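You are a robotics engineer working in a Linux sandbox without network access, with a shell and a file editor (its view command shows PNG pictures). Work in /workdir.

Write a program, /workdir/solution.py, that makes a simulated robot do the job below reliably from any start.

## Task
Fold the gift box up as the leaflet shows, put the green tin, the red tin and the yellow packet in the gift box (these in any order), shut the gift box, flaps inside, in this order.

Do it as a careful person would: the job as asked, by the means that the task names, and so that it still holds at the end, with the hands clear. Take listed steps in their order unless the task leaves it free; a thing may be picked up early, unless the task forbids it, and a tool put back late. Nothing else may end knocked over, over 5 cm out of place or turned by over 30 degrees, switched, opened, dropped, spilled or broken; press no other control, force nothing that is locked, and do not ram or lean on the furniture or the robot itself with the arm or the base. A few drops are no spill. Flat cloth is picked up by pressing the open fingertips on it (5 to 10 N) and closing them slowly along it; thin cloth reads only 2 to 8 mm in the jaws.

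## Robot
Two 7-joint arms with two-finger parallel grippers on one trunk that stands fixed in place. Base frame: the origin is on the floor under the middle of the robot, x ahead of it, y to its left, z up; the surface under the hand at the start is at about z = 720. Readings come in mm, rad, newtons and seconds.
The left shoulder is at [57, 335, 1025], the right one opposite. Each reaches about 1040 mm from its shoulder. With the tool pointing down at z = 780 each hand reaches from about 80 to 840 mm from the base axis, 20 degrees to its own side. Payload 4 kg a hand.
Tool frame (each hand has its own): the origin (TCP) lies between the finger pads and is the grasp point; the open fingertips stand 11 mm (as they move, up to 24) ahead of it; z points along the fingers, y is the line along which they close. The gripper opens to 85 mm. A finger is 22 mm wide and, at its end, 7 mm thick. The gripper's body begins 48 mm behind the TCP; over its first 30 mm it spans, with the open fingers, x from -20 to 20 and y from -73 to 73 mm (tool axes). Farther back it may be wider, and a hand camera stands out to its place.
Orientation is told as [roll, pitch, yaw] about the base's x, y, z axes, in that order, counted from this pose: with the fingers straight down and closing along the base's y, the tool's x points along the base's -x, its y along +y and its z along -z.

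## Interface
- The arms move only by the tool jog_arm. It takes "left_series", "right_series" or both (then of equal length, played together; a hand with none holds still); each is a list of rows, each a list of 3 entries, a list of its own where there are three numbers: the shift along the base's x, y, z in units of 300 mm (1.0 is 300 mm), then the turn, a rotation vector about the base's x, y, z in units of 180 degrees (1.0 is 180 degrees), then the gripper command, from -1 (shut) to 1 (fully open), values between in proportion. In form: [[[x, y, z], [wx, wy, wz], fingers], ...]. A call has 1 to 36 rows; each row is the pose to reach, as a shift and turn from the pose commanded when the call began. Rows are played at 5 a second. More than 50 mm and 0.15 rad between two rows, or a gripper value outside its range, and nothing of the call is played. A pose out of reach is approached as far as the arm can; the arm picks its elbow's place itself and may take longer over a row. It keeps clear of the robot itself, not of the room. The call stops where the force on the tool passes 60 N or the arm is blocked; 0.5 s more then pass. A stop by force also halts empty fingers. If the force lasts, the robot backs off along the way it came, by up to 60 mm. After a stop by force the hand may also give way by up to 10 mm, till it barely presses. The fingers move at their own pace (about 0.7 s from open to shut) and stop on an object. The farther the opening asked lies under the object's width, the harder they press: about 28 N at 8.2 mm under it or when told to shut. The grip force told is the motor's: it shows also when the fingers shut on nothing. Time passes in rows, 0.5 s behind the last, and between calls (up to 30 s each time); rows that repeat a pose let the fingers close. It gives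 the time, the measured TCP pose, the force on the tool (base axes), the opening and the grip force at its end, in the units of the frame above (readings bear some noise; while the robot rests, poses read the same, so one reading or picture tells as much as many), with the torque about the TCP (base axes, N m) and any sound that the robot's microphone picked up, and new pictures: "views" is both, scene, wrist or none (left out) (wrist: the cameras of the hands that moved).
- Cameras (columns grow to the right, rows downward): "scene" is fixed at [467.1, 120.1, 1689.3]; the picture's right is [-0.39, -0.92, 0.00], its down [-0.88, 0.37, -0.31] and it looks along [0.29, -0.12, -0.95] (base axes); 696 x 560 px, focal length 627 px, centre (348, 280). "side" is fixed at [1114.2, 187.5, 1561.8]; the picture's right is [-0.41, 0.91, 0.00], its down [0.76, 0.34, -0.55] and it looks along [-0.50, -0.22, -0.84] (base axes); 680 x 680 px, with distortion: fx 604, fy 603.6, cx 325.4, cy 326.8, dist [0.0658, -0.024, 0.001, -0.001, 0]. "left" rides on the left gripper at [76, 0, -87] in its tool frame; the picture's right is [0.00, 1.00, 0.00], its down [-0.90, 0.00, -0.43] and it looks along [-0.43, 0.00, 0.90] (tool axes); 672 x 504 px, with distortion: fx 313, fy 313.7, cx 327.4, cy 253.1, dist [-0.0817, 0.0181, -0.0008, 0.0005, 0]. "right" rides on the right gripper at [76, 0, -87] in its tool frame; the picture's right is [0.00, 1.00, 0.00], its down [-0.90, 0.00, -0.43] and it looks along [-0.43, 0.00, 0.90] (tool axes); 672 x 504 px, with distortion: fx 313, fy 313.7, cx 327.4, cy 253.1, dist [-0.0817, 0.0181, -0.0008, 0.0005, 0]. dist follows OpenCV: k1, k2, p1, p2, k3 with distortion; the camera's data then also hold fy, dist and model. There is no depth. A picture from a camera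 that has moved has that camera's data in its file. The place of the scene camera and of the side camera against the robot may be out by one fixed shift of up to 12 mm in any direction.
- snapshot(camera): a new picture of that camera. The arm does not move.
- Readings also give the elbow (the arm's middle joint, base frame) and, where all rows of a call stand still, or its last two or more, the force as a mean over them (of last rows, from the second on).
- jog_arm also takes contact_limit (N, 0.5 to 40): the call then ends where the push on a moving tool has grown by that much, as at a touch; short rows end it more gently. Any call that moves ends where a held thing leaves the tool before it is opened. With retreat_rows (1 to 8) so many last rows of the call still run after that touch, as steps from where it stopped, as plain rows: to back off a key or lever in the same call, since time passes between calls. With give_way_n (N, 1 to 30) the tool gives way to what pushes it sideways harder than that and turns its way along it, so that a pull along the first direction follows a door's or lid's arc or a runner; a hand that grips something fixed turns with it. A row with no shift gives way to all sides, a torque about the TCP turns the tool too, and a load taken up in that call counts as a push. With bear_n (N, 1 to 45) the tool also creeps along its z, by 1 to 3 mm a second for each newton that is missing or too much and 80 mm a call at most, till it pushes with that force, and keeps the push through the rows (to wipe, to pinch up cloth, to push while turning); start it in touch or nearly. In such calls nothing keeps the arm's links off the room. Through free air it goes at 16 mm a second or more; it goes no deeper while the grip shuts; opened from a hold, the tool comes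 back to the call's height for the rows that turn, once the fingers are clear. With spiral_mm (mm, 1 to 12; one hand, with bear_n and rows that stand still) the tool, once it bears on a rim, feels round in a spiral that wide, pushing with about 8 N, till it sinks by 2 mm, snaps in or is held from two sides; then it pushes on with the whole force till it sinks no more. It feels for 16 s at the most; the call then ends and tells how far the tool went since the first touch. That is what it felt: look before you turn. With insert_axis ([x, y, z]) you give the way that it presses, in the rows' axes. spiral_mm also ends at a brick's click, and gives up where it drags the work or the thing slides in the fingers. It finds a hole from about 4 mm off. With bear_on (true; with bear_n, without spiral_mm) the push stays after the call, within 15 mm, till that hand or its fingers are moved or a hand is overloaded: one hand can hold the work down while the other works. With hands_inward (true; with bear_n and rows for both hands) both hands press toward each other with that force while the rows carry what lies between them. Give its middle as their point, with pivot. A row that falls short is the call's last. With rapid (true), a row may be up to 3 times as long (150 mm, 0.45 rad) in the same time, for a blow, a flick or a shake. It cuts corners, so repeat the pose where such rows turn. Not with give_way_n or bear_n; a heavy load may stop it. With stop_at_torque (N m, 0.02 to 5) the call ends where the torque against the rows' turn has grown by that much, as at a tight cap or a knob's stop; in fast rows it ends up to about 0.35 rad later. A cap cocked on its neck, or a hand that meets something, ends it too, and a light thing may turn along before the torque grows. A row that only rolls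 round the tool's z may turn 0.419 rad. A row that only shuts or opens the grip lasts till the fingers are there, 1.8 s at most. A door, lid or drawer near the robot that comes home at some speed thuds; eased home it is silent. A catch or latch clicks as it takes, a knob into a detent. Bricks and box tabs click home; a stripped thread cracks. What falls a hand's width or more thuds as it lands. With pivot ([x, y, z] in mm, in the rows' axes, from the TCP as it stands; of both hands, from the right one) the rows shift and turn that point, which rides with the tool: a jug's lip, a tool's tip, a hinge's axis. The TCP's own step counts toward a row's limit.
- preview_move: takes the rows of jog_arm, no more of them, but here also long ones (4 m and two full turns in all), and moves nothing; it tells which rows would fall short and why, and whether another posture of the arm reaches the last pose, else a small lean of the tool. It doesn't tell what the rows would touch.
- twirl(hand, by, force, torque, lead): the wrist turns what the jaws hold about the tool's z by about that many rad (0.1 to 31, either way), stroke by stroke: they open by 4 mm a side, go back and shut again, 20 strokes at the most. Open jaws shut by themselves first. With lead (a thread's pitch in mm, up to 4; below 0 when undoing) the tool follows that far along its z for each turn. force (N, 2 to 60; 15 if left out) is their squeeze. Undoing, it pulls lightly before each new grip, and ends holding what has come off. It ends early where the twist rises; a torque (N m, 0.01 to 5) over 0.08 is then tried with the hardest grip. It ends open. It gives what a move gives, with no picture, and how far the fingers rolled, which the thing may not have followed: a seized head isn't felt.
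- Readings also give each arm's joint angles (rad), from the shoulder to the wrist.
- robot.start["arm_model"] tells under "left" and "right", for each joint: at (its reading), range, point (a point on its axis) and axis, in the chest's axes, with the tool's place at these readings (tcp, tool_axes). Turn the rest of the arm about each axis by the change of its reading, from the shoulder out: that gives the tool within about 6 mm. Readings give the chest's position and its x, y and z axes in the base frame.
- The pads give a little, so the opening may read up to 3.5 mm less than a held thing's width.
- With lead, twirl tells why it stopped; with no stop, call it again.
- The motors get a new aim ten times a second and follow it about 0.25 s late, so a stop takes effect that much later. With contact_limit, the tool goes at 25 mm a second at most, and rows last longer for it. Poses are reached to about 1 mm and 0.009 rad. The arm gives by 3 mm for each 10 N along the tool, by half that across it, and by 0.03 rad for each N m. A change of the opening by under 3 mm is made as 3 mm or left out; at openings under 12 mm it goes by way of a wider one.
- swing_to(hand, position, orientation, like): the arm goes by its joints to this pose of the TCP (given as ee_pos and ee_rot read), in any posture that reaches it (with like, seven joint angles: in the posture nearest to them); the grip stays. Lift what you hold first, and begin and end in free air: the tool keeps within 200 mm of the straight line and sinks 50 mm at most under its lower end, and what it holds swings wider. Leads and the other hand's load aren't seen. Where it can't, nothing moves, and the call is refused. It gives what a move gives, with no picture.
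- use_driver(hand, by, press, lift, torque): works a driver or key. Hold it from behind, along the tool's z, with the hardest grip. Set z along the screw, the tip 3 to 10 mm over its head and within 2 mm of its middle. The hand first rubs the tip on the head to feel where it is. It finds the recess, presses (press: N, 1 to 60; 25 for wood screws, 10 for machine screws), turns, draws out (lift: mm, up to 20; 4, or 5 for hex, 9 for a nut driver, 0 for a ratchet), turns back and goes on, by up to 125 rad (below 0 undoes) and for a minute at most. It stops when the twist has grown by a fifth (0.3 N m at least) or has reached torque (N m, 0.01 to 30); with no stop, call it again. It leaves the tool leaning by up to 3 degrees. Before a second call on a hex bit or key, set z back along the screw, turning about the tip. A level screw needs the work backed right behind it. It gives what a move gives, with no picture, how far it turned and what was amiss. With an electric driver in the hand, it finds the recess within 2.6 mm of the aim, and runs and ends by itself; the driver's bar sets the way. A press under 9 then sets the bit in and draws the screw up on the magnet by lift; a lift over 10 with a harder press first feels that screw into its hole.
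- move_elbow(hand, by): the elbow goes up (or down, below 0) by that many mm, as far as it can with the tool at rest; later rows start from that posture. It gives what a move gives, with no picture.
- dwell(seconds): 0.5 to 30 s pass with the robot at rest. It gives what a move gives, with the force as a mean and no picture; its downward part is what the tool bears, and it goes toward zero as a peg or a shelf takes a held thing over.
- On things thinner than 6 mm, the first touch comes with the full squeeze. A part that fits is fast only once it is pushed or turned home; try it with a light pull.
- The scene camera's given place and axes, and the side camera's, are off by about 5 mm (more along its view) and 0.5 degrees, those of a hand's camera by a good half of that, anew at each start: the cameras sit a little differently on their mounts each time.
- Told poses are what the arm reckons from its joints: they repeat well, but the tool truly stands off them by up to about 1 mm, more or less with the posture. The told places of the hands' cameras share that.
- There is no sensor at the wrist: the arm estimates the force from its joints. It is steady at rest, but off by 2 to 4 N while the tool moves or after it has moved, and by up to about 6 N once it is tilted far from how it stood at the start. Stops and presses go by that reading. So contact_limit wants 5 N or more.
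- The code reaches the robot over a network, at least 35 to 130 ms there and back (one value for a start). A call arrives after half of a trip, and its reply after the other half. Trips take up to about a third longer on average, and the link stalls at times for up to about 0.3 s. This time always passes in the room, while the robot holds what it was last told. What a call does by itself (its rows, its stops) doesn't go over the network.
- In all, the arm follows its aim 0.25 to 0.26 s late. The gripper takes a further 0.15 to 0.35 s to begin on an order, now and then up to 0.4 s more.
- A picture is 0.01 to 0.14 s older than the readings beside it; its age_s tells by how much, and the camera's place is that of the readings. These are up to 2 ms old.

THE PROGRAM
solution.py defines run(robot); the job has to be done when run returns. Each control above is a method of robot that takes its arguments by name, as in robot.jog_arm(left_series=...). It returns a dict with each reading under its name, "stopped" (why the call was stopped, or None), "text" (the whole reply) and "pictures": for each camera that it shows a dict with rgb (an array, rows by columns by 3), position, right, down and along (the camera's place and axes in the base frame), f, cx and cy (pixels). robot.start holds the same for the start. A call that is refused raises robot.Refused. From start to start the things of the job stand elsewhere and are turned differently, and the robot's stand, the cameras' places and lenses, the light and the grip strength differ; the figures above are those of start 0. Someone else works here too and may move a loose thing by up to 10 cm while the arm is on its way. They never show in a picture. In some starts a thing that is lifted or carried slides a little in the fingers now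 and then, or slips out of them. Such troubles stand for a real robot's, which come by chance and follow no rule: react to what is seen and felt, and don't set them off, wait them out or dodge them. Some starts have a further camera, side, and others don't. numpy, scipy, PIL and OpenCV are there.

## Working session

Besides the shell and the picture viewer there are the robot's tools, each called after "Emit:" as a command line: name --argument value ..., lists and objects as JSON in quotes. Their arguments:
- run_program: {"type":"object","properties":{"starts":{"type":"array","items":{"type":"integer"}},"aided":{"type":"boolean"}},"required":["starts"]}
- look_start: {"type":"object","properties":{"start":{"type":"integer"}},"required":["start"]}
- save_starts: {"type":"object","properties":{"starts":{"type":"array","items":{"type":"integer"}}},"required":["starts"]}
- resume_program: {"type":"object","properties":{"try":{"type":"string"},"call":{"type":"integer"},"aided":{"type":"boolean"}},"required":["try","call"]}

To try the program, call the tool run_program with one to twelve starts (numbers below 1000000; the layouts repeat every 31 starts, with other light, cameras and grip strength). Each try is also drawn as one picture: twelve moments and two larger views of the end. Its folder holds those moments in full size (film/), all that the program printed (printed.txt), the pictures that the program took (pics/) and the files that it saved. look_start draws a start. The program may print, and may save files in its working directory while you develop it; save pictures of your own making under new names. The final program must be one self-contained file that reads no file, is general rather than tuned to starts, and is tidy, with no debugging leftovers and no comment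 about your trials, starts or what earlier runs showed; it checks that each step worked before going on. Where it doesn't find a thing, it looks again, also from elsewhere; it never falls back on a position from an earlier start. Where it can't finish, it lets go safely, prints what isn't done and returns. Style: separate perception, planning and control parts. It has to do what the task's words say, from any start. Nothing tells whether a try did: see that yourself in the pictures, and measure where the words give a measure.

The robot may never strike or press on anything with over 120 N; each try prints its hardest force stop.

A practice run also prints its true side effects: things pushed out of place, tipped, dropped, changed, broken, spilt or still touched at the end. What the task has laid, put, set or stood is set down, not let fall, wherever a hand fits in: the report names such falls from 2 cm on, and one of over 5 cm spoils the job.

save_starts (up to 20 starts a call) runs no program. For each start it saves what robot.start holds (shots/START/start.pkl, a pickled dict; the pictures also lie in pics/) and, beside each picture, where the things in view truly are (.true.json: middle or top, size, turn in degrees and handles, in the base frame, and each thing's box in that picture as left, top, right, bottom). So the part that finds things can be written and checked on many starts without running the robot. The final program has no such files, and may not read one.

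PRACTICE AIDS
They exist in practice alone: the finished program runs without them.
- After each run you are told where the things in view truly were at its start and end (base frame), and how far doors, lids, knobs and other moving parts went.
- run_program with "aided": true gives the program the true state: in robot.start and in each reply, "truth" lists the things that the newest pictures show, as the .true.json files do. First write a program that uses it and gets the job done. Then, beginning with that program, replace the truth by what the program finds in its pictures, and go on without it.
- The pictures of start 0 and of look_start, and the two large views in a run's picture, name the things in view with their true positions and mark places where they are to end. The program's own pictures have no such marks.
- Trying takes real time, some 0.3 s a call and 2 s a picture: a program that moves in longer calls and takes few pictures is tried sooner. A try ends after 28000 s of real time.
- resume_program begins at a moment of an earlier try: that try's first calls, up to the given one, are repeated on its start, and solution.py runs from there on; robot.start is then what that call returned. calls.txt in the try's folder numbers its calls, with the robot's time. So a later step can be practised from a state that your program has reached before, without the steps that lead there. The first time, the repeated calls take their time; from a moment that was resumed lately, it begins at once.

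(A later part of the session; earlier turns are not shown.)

```bash
cd /workdir; sed -n 1,520p final.py
```

```text
"""Fold a mailer box from its flat blank, fill it and shut it."""
import re
from itertools import product

import cv2
import numpy as np
from scipy.spatial.distance import cdist
from scipy.spatial.transform import Rotation

# ----------------------------------------------------------------------------
# Geometry (mm, degrees)
# ----------------------------------------------------------------------------
X, Y, UP = np.eye(3)
TABLE = 720.0
BOARD = 6.0                             # the thickness of the board on which the items lie
HALF = 1.5                              # half the card's thickness
TOOL_DOWN = np.diag([-1.0, 1.0, -1.0])
HANDS = ("left", "right")


class Trouble(Exception):
    """A step that did not work."""


def vec(*values):
    return np.array(values, float)


def unit(v):
    return v / np.linalg.norm(v)


def sind(a):
    return np.sin(np.radians(a))


def cosd(a):
    return np.cos(np.radians(a))


def ramp(x, x0, x1):
    return float(np.clip((x - x0) / (x1 - x0), 0.0, 1.0))


def turn(axis, degrees):
    x, y, z = axis
    k = np.array([[0, -z, y], [z, 0, -x], [-y, x, 0]])
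    return np.eye(3) + sind(degrees) * k + (1 - cosd(degrees)) * k @ k


def rotvec(matrix):
    return Rotation.from_matrix(matrix).as_rotvec()


def wrap(degrees):
    return (degrees + 180.0) % 360.0 - 180.0


class Panel:
    """A stiff piece of the blank, drawn flat: u across, v from the front wall to the lid."""

    def __init__(self, parent, hinge, out, outline):
        self.parent = parent
        self.hinge = vec(*hinge, 0)
        self.out = vec(*out, 0)
        self.axis = np.cross(self.out, UP)
        self.outline = np.array([(u, v, 0) for u, v in outline], float)
        self.length = float(((self.outline - self.hinge) @ self.out).max())

    def mirrored(self, parent, su=1, sv=1):
        flip = vec(su, sv)
        return Panel(parent, self.hinge[:2] * flip, self.out[:2] * flip, self.outline[:, :2] * flip)


def both_sides(half):
    return half + [(-u, v) for u, v in reversed(half)]


def make_panels():
    p = {
        "base": Panel(None, (0, 0), (0, 1), both_sides([(86.5, -76.5), (86.5, 76.5)])),
        "near side": Panel("base", (86.5, 0), (1, 0), [(86.5, -73.1), (139.8, -73.1), (139.8, 73.1), (86.5, 73.1)]),
        "near back ear": Panel("near side", (114, 73.1), (0, 1),
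                               [(89.8, 73.1), (138, 73.1), (138, 112), (128, 132), (89.8, 132)]),
        "front": Panel("base", (0, -76.5), (0, -1), both_sides([(88, -76.5), (88, -129.7)])),
        "top": Panel("front", (0, -129.7), (0, -1), both_sides([(85, -129.7), (85, -136.3)])),
        "inner": Panel("top", (0, -136.3), (0, -1), both_sides(
            [(85, -136.3), (82.5, -186), (68, -186), (65, -189.2), (35, -189.2), (32, -186)])),
        "back": Panel("base", (0, 76.5), (0, 1), both_sides([(86.5, 76.5), (86.5, 129.5)])),
        "lid": Panel("back", (0, 129.5), (0, 1), both_sides([(82, 129.5), (82, 272.6)])),
        "flap": Panel("lid", (0, 272.6), (0, 1), both_sides([(78, 272.6), (66, 317)])),
        "near wing": Panel("lid", (82, 216), (1, 0),
                           [(82, 134.5), (100, 142), (112, 156), (126, 184), (126, 249), (82, 266)]),
    }
    p["near front ear"] = p["near back ear"].mirrored("near side", sv=-1)
    for name in [n for n in p if n.startswith("near")]:
        p[name.replace("near", "far")] = p[name].mirrored(p[name].parent.replace("near", "far"), su=-1)
    return p


PANELS = make_panels()
TAB = 3.2                               # how far the inner wall's tabs stand out


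class Box:
    """The box's place on the table and the angle of every crease."""

    def __init__(self, x, y, yaw, angles=None):
        self.x, self.y, self.yaw = float(x), float(y), float(yaw)
        self.angles = dict.fromkeys(PANELS, 0.0)
        self.angles.update(angles or {})
        self.frames = {"base": (turn(UP, self.yaw), vec(self.x, self.y, TABLE + HALF))}

    def folded(self, angles):
        return Box(self.x, self.y, self.yaw, {**self.angles, **angles})

    def placed(self, x, y, yaw):
        return Box(x, y, yaw, self.angles)

    def near(self, place, distance, degrees):
        return np.hypot(self.x - place.x, self.y - place.y) < distance and abs(wrap(self.yaw - place.yaw)) < degrees

    def frame(self, name):
        """Rotation and offset that take a panel's flat drawing to the base frame."""
        if name not in self.frames:
            panel = PANELS[name]
            rot, off = self.frame(panel.parent)
            fold = turn(panel.axis, self.angles[name])
            self.frames[name] = rot @ fold, off + rot @ (panel.hinge - fold @ panel.hinge)
        return self.frames[name]

    def point(self, name, u, v, height=0.0):
        rot, off = self.frame(name)
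        return rot @ vec(u, v, height) + off

    def crease(self, name):
        """Middle of a panel's crease, the way from it to the free edge, and the inner face's normal."""
        rot, off = self.frame(name)
        return rot @ PANELS[name].hinge + off, rot @ PANELS[name].out, rot[:, 2]

    def way(self, u, v):
        return turn(UP, self.yaw) @ vec(u, v, 0)

    def floor(self, u, v):
        return self.point("base", u, v, HALF)

    def local(self, position):
        return (position - self.floor(0, 0)) @ turn(UP, self.yaw)

    def holds(self, position):
        u, v, _ = self.local(position)
        return abs(u) < 86 and abs(v) < 76


class Item:
    """A tin or the packet: the middle of its underside, and the way of its long side."""

    HEIGHT = 18.0
    SIZES = {"green tin": (56.0, 56.0), "red tin": (56.0, 56.0), "yellow packet": (78.0, 54.0)}

    def __init__(self, name, position, yaw):
        self.name, self.position, self.yaw = name, position, yaw
        self.length, self.width = self.SIZES[name]
        self.round = self.length == self.width
        self.long = turn(UP, yaw) @ X

    def reach(self, way):
        """How far it extends from its middle along a level direction."""
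        if self.round:
            return self.width / 2
        return (self.length * abs(self.long @ way) + self.width * np.linalg.norm(np.cross(self.long, way))) / 2


WRIST = 310.0                           # from the TCP back to the wrist's centre
UPPER_ARM, FOREARM = 421.0, 314.0
SHOULDER = {"left": vec(57, 335, 1025), "right": vec(57, -335, 1025)}


def tip_ahead(width):
    """How far the fingertips stand ahead of the TCP."""
    return -32.85 + np.sqrt(3266 - (width / 2 - 5.8) ** 2)


def balls(hand, hand_pose):
    """Centres and radii of balls that stand for a hand and its forearm; the first four are the fingers."""
    position, rot, width = hand_pose
    tip, gap = tip_ahead(width), width / 2
    paired = [(0, gap + 3, tip - 11, 12), (0, gap + 6, tip - 28, 13), (0, gap + 12, tip - 45, 18),
              (0, 42 + gap / 4, -62, 23), (78, 24, -100, 26)]
    local = np.array([(x, s * y, z, r) for x, y, z, r in paired for s in (1, -1)]
                     + [(0, 0, -75, 34), (-8, 0, -120, 50)] + [(0, 0, -z, 47) for z in (170, 215, 260, WRIST)])
    centres = local[:, :3] @ rot.T + position
    wrist, shoulder = centres[-1], SHOULDER[hand]
    span = min(np.linalg.norm(wrist - shoulder), UPPER_ARM + FOREARM - 1)
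    ahead = unit(wrist - shoulder)
    run = (span ** 2 + UPPER_ARM ** 2 - FOREARM ** 2) / (2 * span)
    bend = turn(ahead, -33 * np.sign(shoulder[1])) @ unit(UP - ahead[2] * ahead)
    elbow = shoulder + run * ahead + np.sqrt(UPPER_ARM ** 2 - run ** 2) * bend
    return np.vstack([centres, np.linspace(wrist, elbow, 7)[1:]]), np.r_[local[:, 3], [47] * 6]


def joined(sets):
    return np.vstack([s[0] for s in sets]), np.concatenate([s[1] for s in sets])


def measured_pose(reading, hand):
    rot = Rotation.from_euler("xyz", reading[hand + "_ee_rot"]).as_matrix() @ TOOL_DOWN
    return vec(*reading[hand + "_ee_pos"]), rot


# ----------------------------------------------------------------------------
# Perception
# ----------------------------------------------------------------------------
def rise(values, low, high):
    return np.clip((values - low) / (high - low), 0, 1)


def sample(image, pixels, outside=0.0):
    """An image's values at an array of pixel positions."""
    flat = np.clip(pixels.reshape(1, -1, 2), -9, 9999).astype(np.float32)
    if not flat.size:
        return np.zeros(pixels.shape[:-1])
    parts = [cv2.remap(image, part, None, cv2.INTER_LINEAR, borderValue=outside)
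             for part in np.array_split(flat, flat.shape[1] // 30000 + 1, axis=1)]
    return np.hstack(parts).reshape(pixels.shape[:-1])


class View:
    """One picture without its distortion and colour cast, and the part of it that the arms leave free."""

    def __init__(self, name, picture, error, arms):
        self.name = name
        self.focal = vec(picture["f"], picture.get("fy", picture["f"]))
        self.centre = vec(picture["cx"], picture["cy"])
        self.told = vec(*picture["position"]), np.array([picture[axis] for axis in ("right", "down", "along")], float)
        self.mount(error)
        rgb = np.asarray(picture["rgb"], np.float32)
        self.size = rgb.shape[:2]
        if "dist" in picture:
            matrix = np.vstack([np.column_stack([np.diag(self.focal), self.centre]), UP])
            maps = cv2.initUndistortRectifyMap(matrix, vec(*picture["dist"]), None, matrix, self.size[::-1], cv2.CV_32FC1)
            rgb = cv2.remap(rgb, *maps, cv2.INTER_LINEAR, borderMode=cv2.BORDER_REPLICATE)
        red, green, blue = np.log(cv2.GaussianBlur(rgb, (0, 0), 0.7) + 8).transpose(2, 0, 1)
        self.light = (red + green + blue) / 3
        warm, tint = red - blue, green - (red + blue) / 2
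        self.unclipped, self.tinged = rgb.max(axis=2) < 245, green - blue > 0.06
        grey = (abs(warm) < 0.25) & (abs(tint) < 0.12) & (self.light > 4.2) & self.unclipped
        self.warm, self.tint = (c - (np.median(c[grey]) if grey.any() else 0) for c in (warm, tint))
        smooth = cv2.GaussianBlur(self.tint, (0, 0), 1.5)
        vivid = rise(abs(smooth), 0.11, 0.16)
        self.card = rise(self.warm, 0.04, 0.36) * rise(smooth, -0.03, -0.005) * (1 - vivid)
        self.free = self.clear_of(arms)
        self.plain = self.free * (1 - vivid)
        self.evidence = rise(self.card, 0.5, 0.8) - rise(self.card, 0.5, 0.2) * self.plain

    def mount(self, error):
        """Corrects the camera's told place by a shift and a turn in its own axes."""
        position, axes = self.told
        self.position = position + error[:3] @ axes
        self.axes = Rotation.from_rotvec(error[3:], degrees=True).as_matrix() @ axes

    def rays(self, pixels):
        return np.concatenate([(pixels - self.centre) / self.focal, np.ones((*pixels.shape[:-1], 1))], axis=-1) @ self.axes

    def clear_of(self, arms):
        rays = self.rays(np.dstack(np.meshgrid(np.arange(2, self.size[1], 4), np.arange(2, self.size[0], 4))))
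        offsets = arms[0] - self.position
        tangent = (offsets ** 2).sum(axis=1) - arms[1] ** 2
        ahead = rays / np.linalg.norm(rays, axis=-1, keepdims=True) @ offsets[tangent > 0].T
        free = (ahead < np.sqrt(tangent[tangent > 0])).all(axis=-1)
        return cv2.resize(free.astype(np.float32), self.size[::-1])

    def project(self, points):
        local = (points - self.position) @ self.axes.T
        return local[..., :2] / np.maximum(local[..., 2:], 1) * self.focal + self.centre

    def on_plane(self, pixels, height):
        rays = self.rays(pixels)
        return self.position + rays * (height - self.position[2]) / np.minimum(rays[..., 2:], -1e-3)

    def faces(self, points):
        return ((points - self.position) @ self.axes[2]).min() > 40

    def cover(self, solids):
        """The pixels covered by convex solids, each given by its corners."""
        mask = np.zeros(self.size, np.uint8)
        for corners in solids:
            cv2.fillConvexPoly(mask, cv2.convexHull(np.round(8 * self.project(corners)).astype(np.int32)), 1, shift=3)
        return mask

    def across(self, points, tangents):
        """Where points of an edge lie in the picture, and the edge's normal there."""
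        pixels = self.project(points)
        step = self.project(points + tangents) - pixels
        return pixels, step[:, ::-1] * vec(1, -1) / (np.linalg.norm(step, axis=1, keepdims=True) + 1e-6)


def total(image, mask):
    return cv2.mean(image, mask)[0] * cv2.countNonZero(mask)


def rim_of(outline, spacing=6.0):
    """Evenly spread points of an outline, each with its tangent."""
    return np.array([(a + part * (b - a), unit(b - a)) for a, b in zip(outline, np.roll(outline, 1, axis=0))
                     for count in [int(np.linalg.norm(b - a) / spacing)] for part in (np.arange(count) + 0.5) / max(count, 1)])


RIMS = {name: rim_of(panel.outline) for name, panel in PANELS.items()}
RIM_PANEL = np.concatenate([[name] * len(rim) for name, rim in RIMS.items()])
BOUNDS = np.array([(p.outline.min(axis=0)[:2], p.outline.max(axis=0)[:2]) for p in PANELS.values()])


class Figure:
    """A guess of the box, to be compared with pictures."""

    def __init__(self, box):
        frames = [box.frame(name) for name in PANELS]
        self.rots, self.offs = (np.array(part) for part in zip(*frames))
        self.points = np.vstack([rim[:, 0] @ rot.T + off for rim, (rot, off) in zip(RIMS.values(), frames)])
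        self.tangents = np.vstack([rim[:, 1] @ rot.T for rim, (rot, _) in zip(RIMS.values(), frames)])
        self.normals = np.repeat(self.rots[:, :, 2], [len(rim) for rim in RIMS.values()], axis=0)
        self.solids = [np.vstack([panel.outline - HALF * UP, panel.outline + HALF * UP]) @ rot.T + off
                       for panel, (rot, off) in zip(PANELS.values(), frames)]

    def overlap(self, view):
        """How much card there is where the guess has it, less how much of anything else, in pixels."""
        return total(view.evidence, view.cover(self.solids))

    def in_sight(self, points, eye):
        eye = np.einsum("kji,kj->ki", self.rots, eye - self.offs)
        local = np.einsum("kji,nkj->nki", self.rots, points[:, None] - self.offs)
        part = local[..., 2:] / (local[..., 2:] - eye[:, 2:] + 1e-9)
        hit = (local + part * (eye - local))[..., :2]
        return ~((part > 0) & (part < 1) & (abs(local[..., 2:]) > 1) & (hit > BOUNDS[:, 0]) & (hit < BOUNDS[:, 1])).all(axis=2).any(axis=1)

    def contrast(self, view, names):
        """How well the picture bears out the edges of some panels, also where card lies behind them."""
        chosen = np.flatnonzero(np.isin(RIM_PANEL, names))
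        chosen = chosen[self.in_sight(self.points[chosen], view.position)]
        pixels, normals = view.across(self.points[chosen], self.tangents[chosen])
        length = 6 * np.linalg.norm(view.project(self.points[chosen] + self.tangents[chosen]) - pixels, axis=1)
        probes = pixels[:, None] + np.linspace(-3, 3, 5)[:, None] * normals[:, None]
        trusted = np.maximum(sample(view.plain, probes), sample(view.card, probes) > 0.7).min(axis=1)
        trusted *= sample(view.card, probes).max(axis=1) > 0.5
        return (length * trusted) @ (rise(np.ptp(sample(view.light, probes), axis=1), 0.05, 0.25) - 0.5)


class Outline:
    """The points of a guess that lie on its silhouette in one view, and how many mm off the card's edge is seen."""

    def __init__(self, figure, view, reach):
        self.view = view
        self.scale = (figure.points.mean(axis=0) - view.position) @ view.axes[2] / view.focal[0]
        reach = max(round(reach / self.scale), 3)
        mask = view.cover(figure.solids).astype(np.float32)
        pixels, normals = view.across(figure.points, figure.tangents)
        thick = ((view.project(figure.points + HALF * figure.normals) - pixels) * normals).sum(axis=1)
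        index, sign = np.tile(np.arange(len(pixels)), 2), np.repeat((1, -1), len(pixels))
        normals, face = sign[:, None] * normals[index], HALF * sign * np.sign(thick[index])
        pixels = pixels[index] + abs(thick[index, None]) * normals

        def along(steps):
            return pixels[:, None] + np.asarray(steps)[:, None] * normals[:, None]

        keep = (sample(mask, along((2.0, 4.5, 7.0)), 1.0).max(axis=1) < 0.5) & (sample(view.plain, along((-3.0, 3.0))).min(axis=1) > 0.5)
        self.index, self.face, self.normals = index[keep], face[keep, None], normals[keep]
        steps = np.arange(-reach - 1.5, reach + 1.6, 0.5)
        probes = along(steps)[keep]
        card = sample(view.card, probes)
        drop = (card[:, :-6] - card[:, 6:]) * sample(view.plain, probes)[:, 6:]
        best = (drop - 0.2 * abs(steps[3:-3]) / reach).argmax(axis=1)
        weights = np.maximum(drop - 0.2, 0) * (abs(np.arange(drop.shape[1]) - best[:, None]) <= 4)
        self.found = drop.max(axis=1) > 0.4
        self.targets = (pixels[keep] * self.normals).sum(axis=1) + weights @ steps[3:-3] / (weights.sum(axis=1) + 1e-9)

    def misses(self, figure):
        pixels = self.view.project(figure.points[self.index] + self.face * figure.normals[self.index])
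        return self.scale * ((pixels * self.normals).sum(axis=1) - self.targets)[self.found]


def robust_step(misses, values, spread, scale):
    """One step of a fit that ignores stray misses. The values are expected within their spread of zero."""
    now = misses(values)
    slopes = np.column_stack([(misses(values + 0.05 * step) - now) / 0.05 for step in np.eye(len(values))])
    change = np.zeros(len(values))
    for _ in range(4):
        weighted = slopes.T / (1 + ((now + slopes @ change) / scale) ** 2) / 10
        change = np.linalg.solve(weighted @ slopes + np.diag(spread ** -2.0), -weighted @ now - values / spread ** 2)
    return values + change


def settle(box, views, moving=(), reaches=(18, 10, 6, 6)):
    """Fits the box's place and its raised creases to the card's silhouette."""
    names = [name for name in PANELS if name != "inner" and (name in moving or abs(box.angles[name]) > 4)]
    spread = vec(30, 30, 10, *[8 if name in moving else 4 for name in names])

    def changed(values):
        return Box(box.x + values[0], box.y + values[1], box.yaw + values[2],
                   {**box.angles, **{name: box.angles[name] + value for name, value in zip(names, values[3:])}})

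    def misses(values):
        figure = Figure(changed(values))
        return np.concatenate([outline.misses(figure) for outline in outlines])

    values = np.zeros(len(spread))
    for reach in reaches:
        outlines = [Outline(Figure(changed(values)), view, reach) for view in views]
        values = robust_step(misses, values, spread, reach / 2.5)
    return changed(values)


def support(box, views, tolerance=3.5):
    """The share of the guessed silhouette that is seen where it should be, and the number of points in sight."""
    figure = Figure(box)
    outlines = [Outline(figure, view, 2 * tolerance) for view in views]
    count = sum(len(outline.found) for outline in outlines)
    return sum((abs(outline.misses(figure)) < tolerance).sum() for outline in outlines) / (count + 10), count


def calibrate(box, views):
    """Finds the cameras' mounting errors and the blank's place from pictures of the flat blank."""
    cameras = sorted({view.name for view in views})
    spread = vec(30, 30, 10, *[s for name in cameras for s in ([3, 3, 4, 0.25, 0.25, 0.25] if name in HANDS else [7, 7, 9, 0.4, 0.4, 0.4])])

    def changed(values):
        errors = dict(zip(cameras, values[3:].reshape(-1, 6)))
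        for view in views:
            view.mount(errors[view.name])
        return box.placed(box.x + values[0], box.y + values[1], box.yaw + values[2]), errors

    def misses(values):
        figure = Figure(changed(values)[0])
        return np.concatenate([outline.misses(figure) for outline in outlines])

    values = np.zeros(len(spread))
    for reach in (30, 24, 16, 10, 8, 8):
        figure = Figure(changed(values)[0])
        outlines = [Outline(figure, view, reach) for view in views]
        values = robust_step(misses, values, spread, reach / 2.5)
    return changed(values)


def climb(score, start, steps, halvings):
    """Goes uphill from start, one value at a time, in ever shorter steps."""
    best, steps = (score(start), start), np.diag(steps)
    for _ in range(halvings + 1):
        for _ in range(8):
            before = best
            for step in (*steps, *-steps):
                best = max(best, (score(best[1] + step), best[1] + step), key=lambda option: option[0])
            if best is before:
                break
        steps = steps / 2
    return best


def likely_places(box, views, around):
    """Where a box of this shape might stand: near its last place, or else anywhere within reach."""
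    solids = Figure(box.placed(0, 0, 0)).solids

    def score(place):
        moved = [solid @ turn(UP, place[2]).T + vec(*place[:2], 0) for solid in solids]
        return sum(total(view.evidence, view.cover(moved)) for view in views if view.faces(np.vstack(moved)))

    starts = [vec(box.x, box.y, box.yaw)]
    if not around:
        starts = sorted((vec(*p) for p in product(range(440, 800, 70), range(-380, 180, 70), range(0, 360, 30))), key=score)[-5:]
    return [box.placed(*climb(score, start, vec(24, 24, 8), 2)[1]) for start in starts]


def bent(box, angles):
    """The box with some creases set.

    The top strip is too narrow to be seen, so its angle stands for the sum of its two creases.
    The front wall springs back unless the inner wall is rolled in and holds it upright.
    """
    if "top" in angles or "front" in angles:
        roll = angles.get("top", box.angles["top"] + box.angles["inner"])
        roll = 180 if angles.get("front", box.angles["front"]) > 75 else roll
        top = np.interp(roll, (0, 70, 120, 180), (0, 62, 62, 90))
        angles = {**angles, "top": top, "inner": roll - top}
    return box.folded(angles)


def angles_of(name, step):
    """The angles in which a crease may come to rest."""
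    if name == "front":
        return np.r_[0:61:step, 90]
    low, high = {"ear": (-45, 105), "top": (0, 180), "wing": (0, 120), "flap": (0, 105)}.get(name.split()[-1], (0, 95))
    return np.arange(low, high + 1, step)


def borne_by(names):
    """These panels and all that hang on them."""
    more = [name for name, panel in PANELS.items() if panel.parent in names and name not in names]
    return borne_by([*names, *more]) if more else list(names)


def read_creases(box, views, names):
    """Searches some creases over their whole range. Also returns by how much the first one's angle beats all far from it."""
    panels = borne_by(names)

    def score(guess):
        figure = Figure(guess)
        return sum(figure.overlap(view) + 8 * figure.contrast(view, panels) for view in views)

    if len(names) > 1:
        box = max((bent(box, dict(zip(names, pair))) for pair in product(angles_of(names[0], 15), angles_of(names[1], 15))), key=score)
    for name in reversed(names):
        angles = angles_of(name, 5)
        scores = np.array([score(bent(box, {name: angle})) for angle in angles])
        best = angles[scores.argmax()]
        box, lead = bent(box, {name: best}), scores.max() - scores[abs(angles - best) > 25].max()
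    return box, lead


def facing(views, box):
    points = Figure(box).points
    return [view for view in views if view.faces(points)]
```

```bash
cd /workdir; sed -n 520,980p final.py
```

```text
def interpret(box, views, creases):
    """The fit from one first guess, as (share of its silhouette that is borne out, whether it is sure, box)."""
    views, lead = facing(views, box), np.inf
    box = settle(box, views)
    if creases:
        box, lead = read_creases(box, views, creases)
        box = settle(box, views, creases, (10, 6, 6))
    share, count = support(box, views)
    return share, share > 0.6 and count > 100 and lead > 300, box


def table_edge(views):
    """The x of the table's near edge, where the dark floor gives way to the light top."""
    xs = np.arange(260, 600, 2.0)
    points = np.array([[(x, y, TABLE) for x in xs] for y in range(-500, 200, 6)])
    steps = 0
    for view in views:
        pixels = view.project(points)
        light, free = sample(view.light, pixels), sample(view.free, pixels) > 0.99
        steps += (np.clip(light[:, 4:] - light[:, :-4], -0.6, 0.6) * (free[:, 4:] & free[:, :-4])).sum(axis=0)
    return xs[2:-2][np.convolve(steps, np.ones(3), "same").argmax()]


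def colour_of(view, name):
    """The pixels that clearly have an item's colour, and all that may be part of it. Glare bleaches the packet."""
    warm, tint = view.warm, view.tint
    green = tint - 0.6 * np.maximum(warm - 0.1, 0) > 0.16
    if name == "green tin":
        return green, green
    if name == "red tin":
        red = (tint < -0.165) & (warm > 0.32)
        return red, red
    yellow = (tint > 0.18 * warm) & (warm > tint + 0.05) & (cv2.dilate(np.uint8(green & (warm < tint)), np.ones((7, 7))) == 0)
    return yellow & (tint > 0.14), yellow & (tint + warm / 2 > 0.09) & view.tinged


def patches_of(view, name):
    """Convex outlines of the patches that have an item's colour."""
    clear, likely = (np.uint8(mask) for mask in colour_of(view, name))
    likely = cv2.morphologyEx(cv2.morphologyEx(likely, cv2.MORPH_OPEN, np.ones((3, 3))), cv2.MORPH_CLOSE, np.ones((5, 5)))
    for contour in cv2.findContours(likely, cv2.RETR_EXTERNAL, cv2.CHAIN_APPROX_SIMPLE)[0]:
        x, y, width, height = cv2.boundingRect(contour)
        if clear[y:y + height, x:x + width].mean() > 0.03:
            yield cv2.convexHull(contour)[:, 0]


def solid_of(item):
    if item.round:
        rim = item.width / 2 * np.array([(cosd(a), sind(a), 0) for a in range(0, 360, 18)])
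    else:
        rim = np.array(list(product((-0.5, 0.5), (-0.5, 0.5), (0,)))) * vec(item.length, item.width, 0) @ turn(UP, item.yaw).T
    return item.position + np.vstack([rim, rim + item.HEIGHT * UP])


def find_item(name, box, views, edge):
    """Fits an item to the patches of its colour. Returns None if it is not clearly seen."""
    figure = Figure(box)
    walls = [solid for solid, rot in zip(figure.solids, figure.rots) if rot[2, 2] < 0.95]
    evidence, starts = [], []
    for view in views:
        patches = np.zeros(view.size, np.uint8)
        for patch in patches_of(view, name):
            rim = view.on_plane(patch, TABLE + 22)
            share = cv2.contourArea(rim[:, :2].astype(np.float32)) / np.prod(Item.SIZES[name])
            middle = (rim.min(axis=0) + rim.max(axis=0)) / 2
            if 0.15 < share < 2.2 and edge < middle[0] < 1050 and abs(middle[1]) < 600:
                cv2.fillConvexPoly(patches, patch, 1)
                starts.append(middle)
        hidden = view.cover(walls) if view.faces(figure.points) else 0
        evidence.append((patches - (1.0 - patches) * view.free * view.unclipped * (1 - hidden)).astype(np.float32))

    def score(values, height):
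        solid = solid_of(Item(name, vec(*values[:2], height), values[2]))
        return sum(total(image, view.cover([solid])) for view, image in zip(views, evidence) if view.faces(solid))

    if not starts:
        return None
    start = max((vec(*middle[:2], yaw) for middle in starts for yaw in range(0, 180, 15)), key=lambda v: score(v, TABLE + 4))
    height = TABLE + (2 * HALF if box.holds(vec(*start[:2], TABLE)) else BOARD)
    shown, values = climb(lambda v: score(v, height), start, vec(4, 4, 6), 3)
    item = Item(name, vec(*values[:2], height), values[2])
    solid = solid_of(item)
    areas = [total(abs(image), view.cover([solid])) for view, image in zip(views, evidence) if view.faces(solid)]
    return item if shown > 300 and shown > 0.5 * sum(areas) else None


def arm_balls(reading):
    """Balls that cover both arms as they stand."""
    sets = []
    for hand in HANDS:
        hand_pose = (*measured_pose(reading, hand), reading[hand + "_width"])
        centres, radii = (part[:-6] for part in balls(hand, hand_pose))
        elbow = vec(*reading[hand + "_elbow"])
        links = np.vstack([np.linspace(centres[-1], elbow, 8), np.linspace(elbow, SHOULDER[hand], 10)])
        sets += [(centres, radii + 6), (links, np.full(len(links), 58))]
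    return joined(sets)


class Eyes:
    """Takes pictures, and keeps what is known of the box from one look to the next."""

    def __init__(self, robot, hands):
        self.robot, self.hands = robot, hands
        self.errors = {name: np.zeros(6) for name in robot.start["pictures"]}
        self.known = self.edge = self.seen_at = self.pictures = None

    def views(self):
        """The views from where the hands now stand."""
        reading = self.hands.reading
        if self.seen_at is not reading:
            arms = arm_balls(reading)
            cameras = [name for name in self.errors if name not in HANDS or reading[name + "_ee_pos"][2] > TABLE + 150]
            self.pictures = [View(name, self.robot.snapshot(camera=name)["pictures"][name], self.errors[name], arms)
                             for name in cameras]
            self.seen_at = reading
        return self.pictures

    def blank(self):
        """A rough place of the flat blank."""
        views = self.views()
        options = [settle(box, facing(views, box)) for box in likely_places(Box(0, 0, 0), views, False)]
        return max(options, key=lambda box: support(box, facing(views, box), 8.0)[0])

    def calibrate(self, rough, looks):
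        """Learns the cameras' errors and the table's edge from looks at the flat blank. Returns whether they agree."""
        looks = [facing(views, rough) for views in looks]
        box, errors = calibrate(rough, sum(looks, []))
        if min(support(box, views)[0] for views in looks) < 0.75:
            return False
        self.known, self.edge = box, table_edge(sum(looks, []))
        self.errors.update(errors)
        return True

    def read_box(self, views, creases):
        """Brings the known box up to date, and returns whether that is sure. The creases named may have changed."""
        best = interpret(self.known, views, creases)
        for around in (True, False):
            if best[0] < 0.75:
                starts = likely_places(best[2], views, around)
                best = max([best] + [interpret(start, views, creases) for start in starts], key=lambda fit: fit[0])
        if best[0] > 0.55:
            self.known = best[2]
        return best[1]

    def unmoved(self):
        """Whether the box still stands where it was, as far as the arms let it be seen."""
        views = facing(self.views(), self.known)
        box = settle(self.known, views)
        share, count = support(box, views)
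        return count < 60 or share > 0.5 and box.near(self.known, 9, 4)

    def item(self, name, views=None):
        return find_item(name, self.known, views or self.views(), self.edge)


# ----------------------------------------------------------------------------
# Planning: the gripper and the arms
# ----------------------------------------------------------------------------
TRAVEL = TABLE + 190
OVERVIEW = TABLE + 260
PAD = 11.0                              # half a finger's width
REACH = 705.0                           # from the shoulder to the wrist, with some bend left in the elbow
PARKED = {"left": vec(380, 360, OVERVIEW), "right": vec(380, -560, OVERVIEW)}


def other(hand):
    return HANDS[hand == "left"]


def tool(camera_side, pitch=0.0):
    """Fingers down with the camera toward camera_side; pitch leans the hand that way."""
    side = unit(camera_side * vec(1, 1, 0))
    upright = np.column_stack([side, np.cross(-UP, side), -UP])
    return turn(np.cross(UP, side), pitch) @ upright


def pose(tip, rot, width, local=(0.0, 0.0)):
    """The hand's pose with a point of the fingertips' plane at tip."""
    return tip - rot @ vec(*local, tip_ahead(width)), rot, width


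def raised(hand_pose, height):
    return hand_pose[0] + height * UP, *hand_pose[1:]


def stretch(hand, hand_pose):
    position, rot, _ = hand_pose
    return np.linalg.norm(position - WRIST * rot[:, 2] - SHOULDER[hand])


def above(hand, hand_pose, height=TRAVEL):
    """The pose at a height over this one, drawn toward the shoulder if it is out of reach."""
    position, rot, width = hand_pose
    position = vec(*position[:2], height)
    while stretch(hand, (position, rot, width)) > REACH:
        position = position + 5 * unit((SHOULDER[hand] - position) * vec(1, 1, 0))
    return position, rot, width


def parked(hand, hand_pose):
    return PARKED[hand], tool(hand_pose[1][:, 0]), hand_pose[2]


def straight(start, goal, count):
    """Evenly spaced poses after start, up to goal."""
    twist = rotvec(goal[1] @ start[1].T)
    return [(start[0] + part * (goal[0] - start[0]), Rotation.from_rotvec(part * twist).as_matrix() @ start[1], goal[2])
            for part in np.arange(1, count + 1) / count]


class Arm:
    """Kinematics of one arm, to choose its posture."""

    ELBOW_OUT = -0.7

    def __init__(self, start, hand):
        model, chest = start["arm_model"][hand], vec(*start["chest position"])
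        self.zero = np.array(model["at"])
        self.limits = np.array(model["range"])
        self.points = np.array(model["point"]) + chest
        self.axes = np.array([unit(vec(*a)) for a in model["axis"]])
        self.tcp = vec(*model["tcp"]) + chest
        self.rot = Rotation.from_matrix(np.array(model["tool_axes"]).T).as_matrix()

    def forward(self, joints):
        rot, off, points, axes = np.eye(3), np.zeros(3), [], []
        for point, axis, angle in zip(self.points, self.axes, joints - self.zero):
            points.append(rot @ point + off)
            axes.append(rot @ axis)
            step = turn(axis, np.degrees(angle))
            off, rot = off + rot @ (point - step @ point), rot @ step
        return rot @ self.tcp + off, rot @ self.rot, np.array(points), np.array(axes)

    def strain(self, joints):
        """Each joint's reading from -1 to 1 over its range."""
        return (joints - self.limits.mean(axis=1)) / np.ptp(self.limits, axis=1) * 2

    def solve(self, position, rot, joints, easing=34):
        """Joint angles for a pose, and how far they miss it. The first steps also ease the posture."""
        for step in range(easing + 14):
            tcp, now, points, axes = self.forward(joints)
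            error = np.r_[(position - tcp) / 300, rotvec(rot @ now.T)]
            if step > easing and np.linalg.norm(error) < 1e-3:
                break
            jacobian = np.vstack([np.cross(axes, tcp - points).T / 300, axes.T])
            inverse = jacobian.T @ np.linalg.inv(jacobian @ jacobian.T + 1e-3 * np.eye(6))
            move = inverse @ error
            if step < easing:
                ease = -0.5 * self.strain(joints) ** 21
                ease[2] += 0.5 * (self.ELBOW_OUT - joints[2])
                move += (np.eye(7) - inverse @ jacobian) @ ease
            move *= min(1.0, 0.3 / max(abs(move).max(), 1e-9))
            joints = np.clip(joints + move, self.limits[:, 0] + 0.02, self.limits[:, 1] - 0.02)
        return joints, 300 * np.linalg.norm(error)

    def posture(self, position, rot):
        """Elbow-up joint angles for a pose, with the most room left in the wrist's roll."""
        options = [self.solve(position, rot, vec(-0.1, 0.7, -0.6, 1.4, 0.3, 1.2, roll)) for roll in (-2, 0, 2)]
        return min(options, key=lambda o: o[1] + abs(self.strain(o[0])[6]) + abs(o[0][2] - self.ELBOW_OUT))[0]


def clearance(first, second):
    """The gap between two sets of balls. The first may be a stack of sets."""
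    gaps = (cdist(first[0].reshape(-1, 3), second[0]) - second[1]).min(axis=1)
    return (gaps.reshape(first[0].shape[:-1]) - first[1]).min(axis=-1)


def card_balls(box):
    """Points of the panels that stand up from the table."""
    points = []
    for name, panel in PANELS.items():
        rot, off = box.frame(name)
        rim = np.linspace(panel.outline, np.roll(panel.outline, 1, axis=0), 12).reshape(-1, 3)
        points += [(rim.mean(axis=0) + k * (rim - rim.mean(axis=0))) @ rot.T + off for k in (0.5, 1)]
    points = np.vstack(points + [vec(0, 0, 3000)])
    points = points[points[:, 2] > TABLE + 6]
    return points, np.full(len(points), HALF)


def room_for(body, worker, card):
    """How well a holding hand keeps clear of the working hand, the raised card and the table."""
    table = (body[0][..., 6:, 2] - body[1][6:]).min(axis=-1) - TABLE
    return np.minimum.reduce([clearance(body, worker), 2 * clearance(body, card) + 15, 2 * table])


class Holds:
    """The ways in which a hand can press on a spot with shut fingers. An upright hand holds best."""

    def __init__(self, hand, arm, spot):
        self.arm, self.poses, leans = arm, [], []
        for lean, toward, camera in product((10, 20, 30, 38, 45), range(0, 360, 20), range(0, 360, 30)):
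            rot = turn(turn(UP, toward) @ Y, lean) @ tool(turn(UP, camera) @ X)
            touch = pose(spot + (PAD * abs(rot[2, 0]) + 7 * abs(rot[2, 1])) * UP, rot, 0)
            if stretch(hand, touch) < REACH - 5:
                self.poses.append(touch)
                leans.append(lean)
        self.cost = 0.3 * (np.array(leans, float) - 10)
        self.bodies = [balls(hand, touch) for touch in self.poses]

    def best(self, worker, card):
        """The best of them, as (merit, pose)."""
        if self.poses:
            room = room_for((np.array([body[0] for body in self.bodies]), self.bodies[0][1]), worker, card)
            merit = np.where(room > 8, np.minimum(room, 50) + 0.02 * np.minimum(room, 100) - self.cost, -np.inf)
            for k in np.argsort(-merit)[:40]:
                if merit[k] > -np.inf and abs(self.arm.strain(self.arm.posture(*self.poses[k][:2]))).max() < 0.9:
                    return merit[k], self.poses[k]
                self.cost[k] += np.inf if merit[k] > -np.inf else 0
        return -np.inf, None


def pushing_tip(origin, out, inward, length, rot, overlap):
    """Where the fingertips' middle is while they bear on a panel's outer face or on its edge."""
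    side, ahead = rot[:, 0], rot[:, 2]
    if side @ out > 0:
        return origin + length * out - HALF * inward + PAD * side + overlap * ahead
    return origin + (length - overlap + 4 * (side @ out)) * out - (HALF + PAD * abs(side @ inward)) * inward


class Drawing:
    """Poses that push the flat blank toward the robot by its far edge."""

    def __init__(self, box, camera, lean):
        self.box, self.camera = box, camera
        self.rot = tool(box.way(camera, 0), camera * lean)

    def at(self, shift, height=-1.2):
        corner = self.box.point("base", shift - 139.8, 45, height - HALF)
        return pose(corner, self.rot, 80, (self.camera * PAD, 0))

    def entry(self):
        return self.at(-12, 8)

    def push(self, distance):
        return [self.at(-12), self.at(distance), self.at(distance - 8), self.at(distance - 8, 40)]


class Raising:
    """Poses that raise a panel's free edge from the table and bend the panel over its crease.

    An edge lifted by friction alone soon slips off. So one finger lifts it a little, then the
    other one, kept low, takes it over from below.
    """

    WIDTH = 40.0
    PRELOAD = 7.0
    ON_TABLE = -1.2

    def __init__(self, box, name, angle, offset=0.0, pitch=20.0, camera=1):
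        self.box, self.name, self.angle, self.pitch = box, name, angle, pitch
        origin, self.out, _ = self.shape(0).crease(name)
        self.along = np.cross(UP, self.out)
        self.origin = origin + offset * self.along
        self.length = PANELS[name].length
        self.spin = np.diag([camera, camera, 1.0])

    def shape(self, angle):
        return self.box.folded({self.name: angle})

    def free_edge(self):
        origin, way, _ = self.box.crease(self.name)
        return origin + PANELS[self.name].length * way

    def found(self):
        """How far up the free edge already is, as an angle."""
        offset = self.free_edge() - self.origin
        return np.degrees(np.arctan2(offset[2], offset @ self.out))

    def lever(self, spot):
        """How far the push passes by a held spot. The box turns about that spot if it is far."""
        return abs((spot - self.origin) @ self.along)

    def at_edge(self, inward, height, yaw=8.0, roll=0.0):
        rot = turn(UP, -yaw) @ turn(self.out, -roll) @ tool(self.out)
        side = self.WIDTH / 2 + 3
        corner = self.origin + (self.length - inward) * self.out - side * self.along
        return pose(vec(*corner[:2], TABLE + height), rot, self.WIDTH, (-PAD, side))[0], rot @ self.spin, self.WIDTH

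    def entry(self):
        return self.at_edge(-8, 8)

    def approach(self):
        """The fingers come down on the table only just before the card, as the table may end close by."""
        return [self.at_edge(-8, 1), self.at_edge(-3, 1), self.at_edge(-3, self.ON_TABLE)]

    def hand_over(self, inward):
        return ([self.at_edge(inward, self.ON_TABLE)] + [self.at_edge(inward, roll, 8, roll) for roll in (2, 4, 6, 8, 10)]
                + [self.at_edge(inward, 10, yaw, 10) for yaw in (6, 4, 2, 0)])

    def first(self):
        return np.degrees(np.arcsin(9.0 / self.length))

    def overlap(self, angle):
        return 4.5 + 9.5 * ramp(angle, self.first(), 70)

    def at(self, angle):
        part = ramp(angle, self.first(), self.first() + 30)
        rot = tool(self.out, self.pitch * part)
        way, normal = cosd(angle) * self.out + sind(angle) * UP, cosd(angle) * UP - sind(angle) * self.out
        length = self.length - self.PRELOAD * (1 - ramp(angle + self.pitch, 35, 65))
        tip = pushing_tip(self.origin, way, normal, length, rot, self.overlap(angle))
        return pose(tip, turn(self.out, -10 * (1 - part)) @ rot @ self.spin, self.WIDTH)

    def arc(self, start, end, step=5):
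        return [self.at(a) for a in np.linspace(start, end, int(abs(end - start) / step) + 2)]

    def bend(self):
        return self.arc(self.first() + 4, self.angle)

    def release(self):
        back = self.arc(self.angle, self.angle / 2 - 2, 10)
        return back + [(back[-1][0] + 6 * self.out + 40 * UP, *back[-1][1:])]

    def outline(self):
        """The poses that bound the room which the hand needs."""
        return [self.entry(), self.at(90), self.at(self.angle), self.at(self.angle / 2)]

    def shapes(self):
        return [self.shape(a) for a in (90, self.angle)]


class Curling(Raising):
    """Raising for the inner wall. It is pushed near its foot, so that the top strip turns with it."""

    def __init__(self, box, pitch, camera):
        super().__init__(box, "top", 125, 0.0, pitch, camera)
        self.length += PANELS["inner"].length - TAB

    def shape(self, angle):
        return self.box.folded({"front": 0, "top": angle, "inner": 0})

    def free_edge(self):
        return self.box.point("inner", 0, -186)

    def overlap(self, angle):
        return super().overlap(angle) + 6 * ramp(angle, 70, 110)


class Lifting:
    """Poses that pinch the standing inner wall and lift the front wall with it."""

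    def __init__(self, box, camera, lean):
        self.box = box
        self.side = camera * box.way(1, 0)
        self.lean = camera * lean

    def shape(self, front, upright):
        """The box with the inner wall at the angle upright to the table."""
        inner = self.box.angles["inner"]
        return self.box.folded({"front": front, "top": upright - front - inner})

    def at(self, front, upright, width, depth=25.0):
        origin, way, _ = self.shape(front, upright).crease("inner")
        rot = np.column_stack([self.side, np.cross(-way, self.side), -way])
        return pose(origin + depth * way, turn(rot[:, 1], -self.lean) @ rot, width)

    def start(self):
        return self.box.angles["front"], sum(self.box.angles[n] for n in ("front", "top", "inner"))
```

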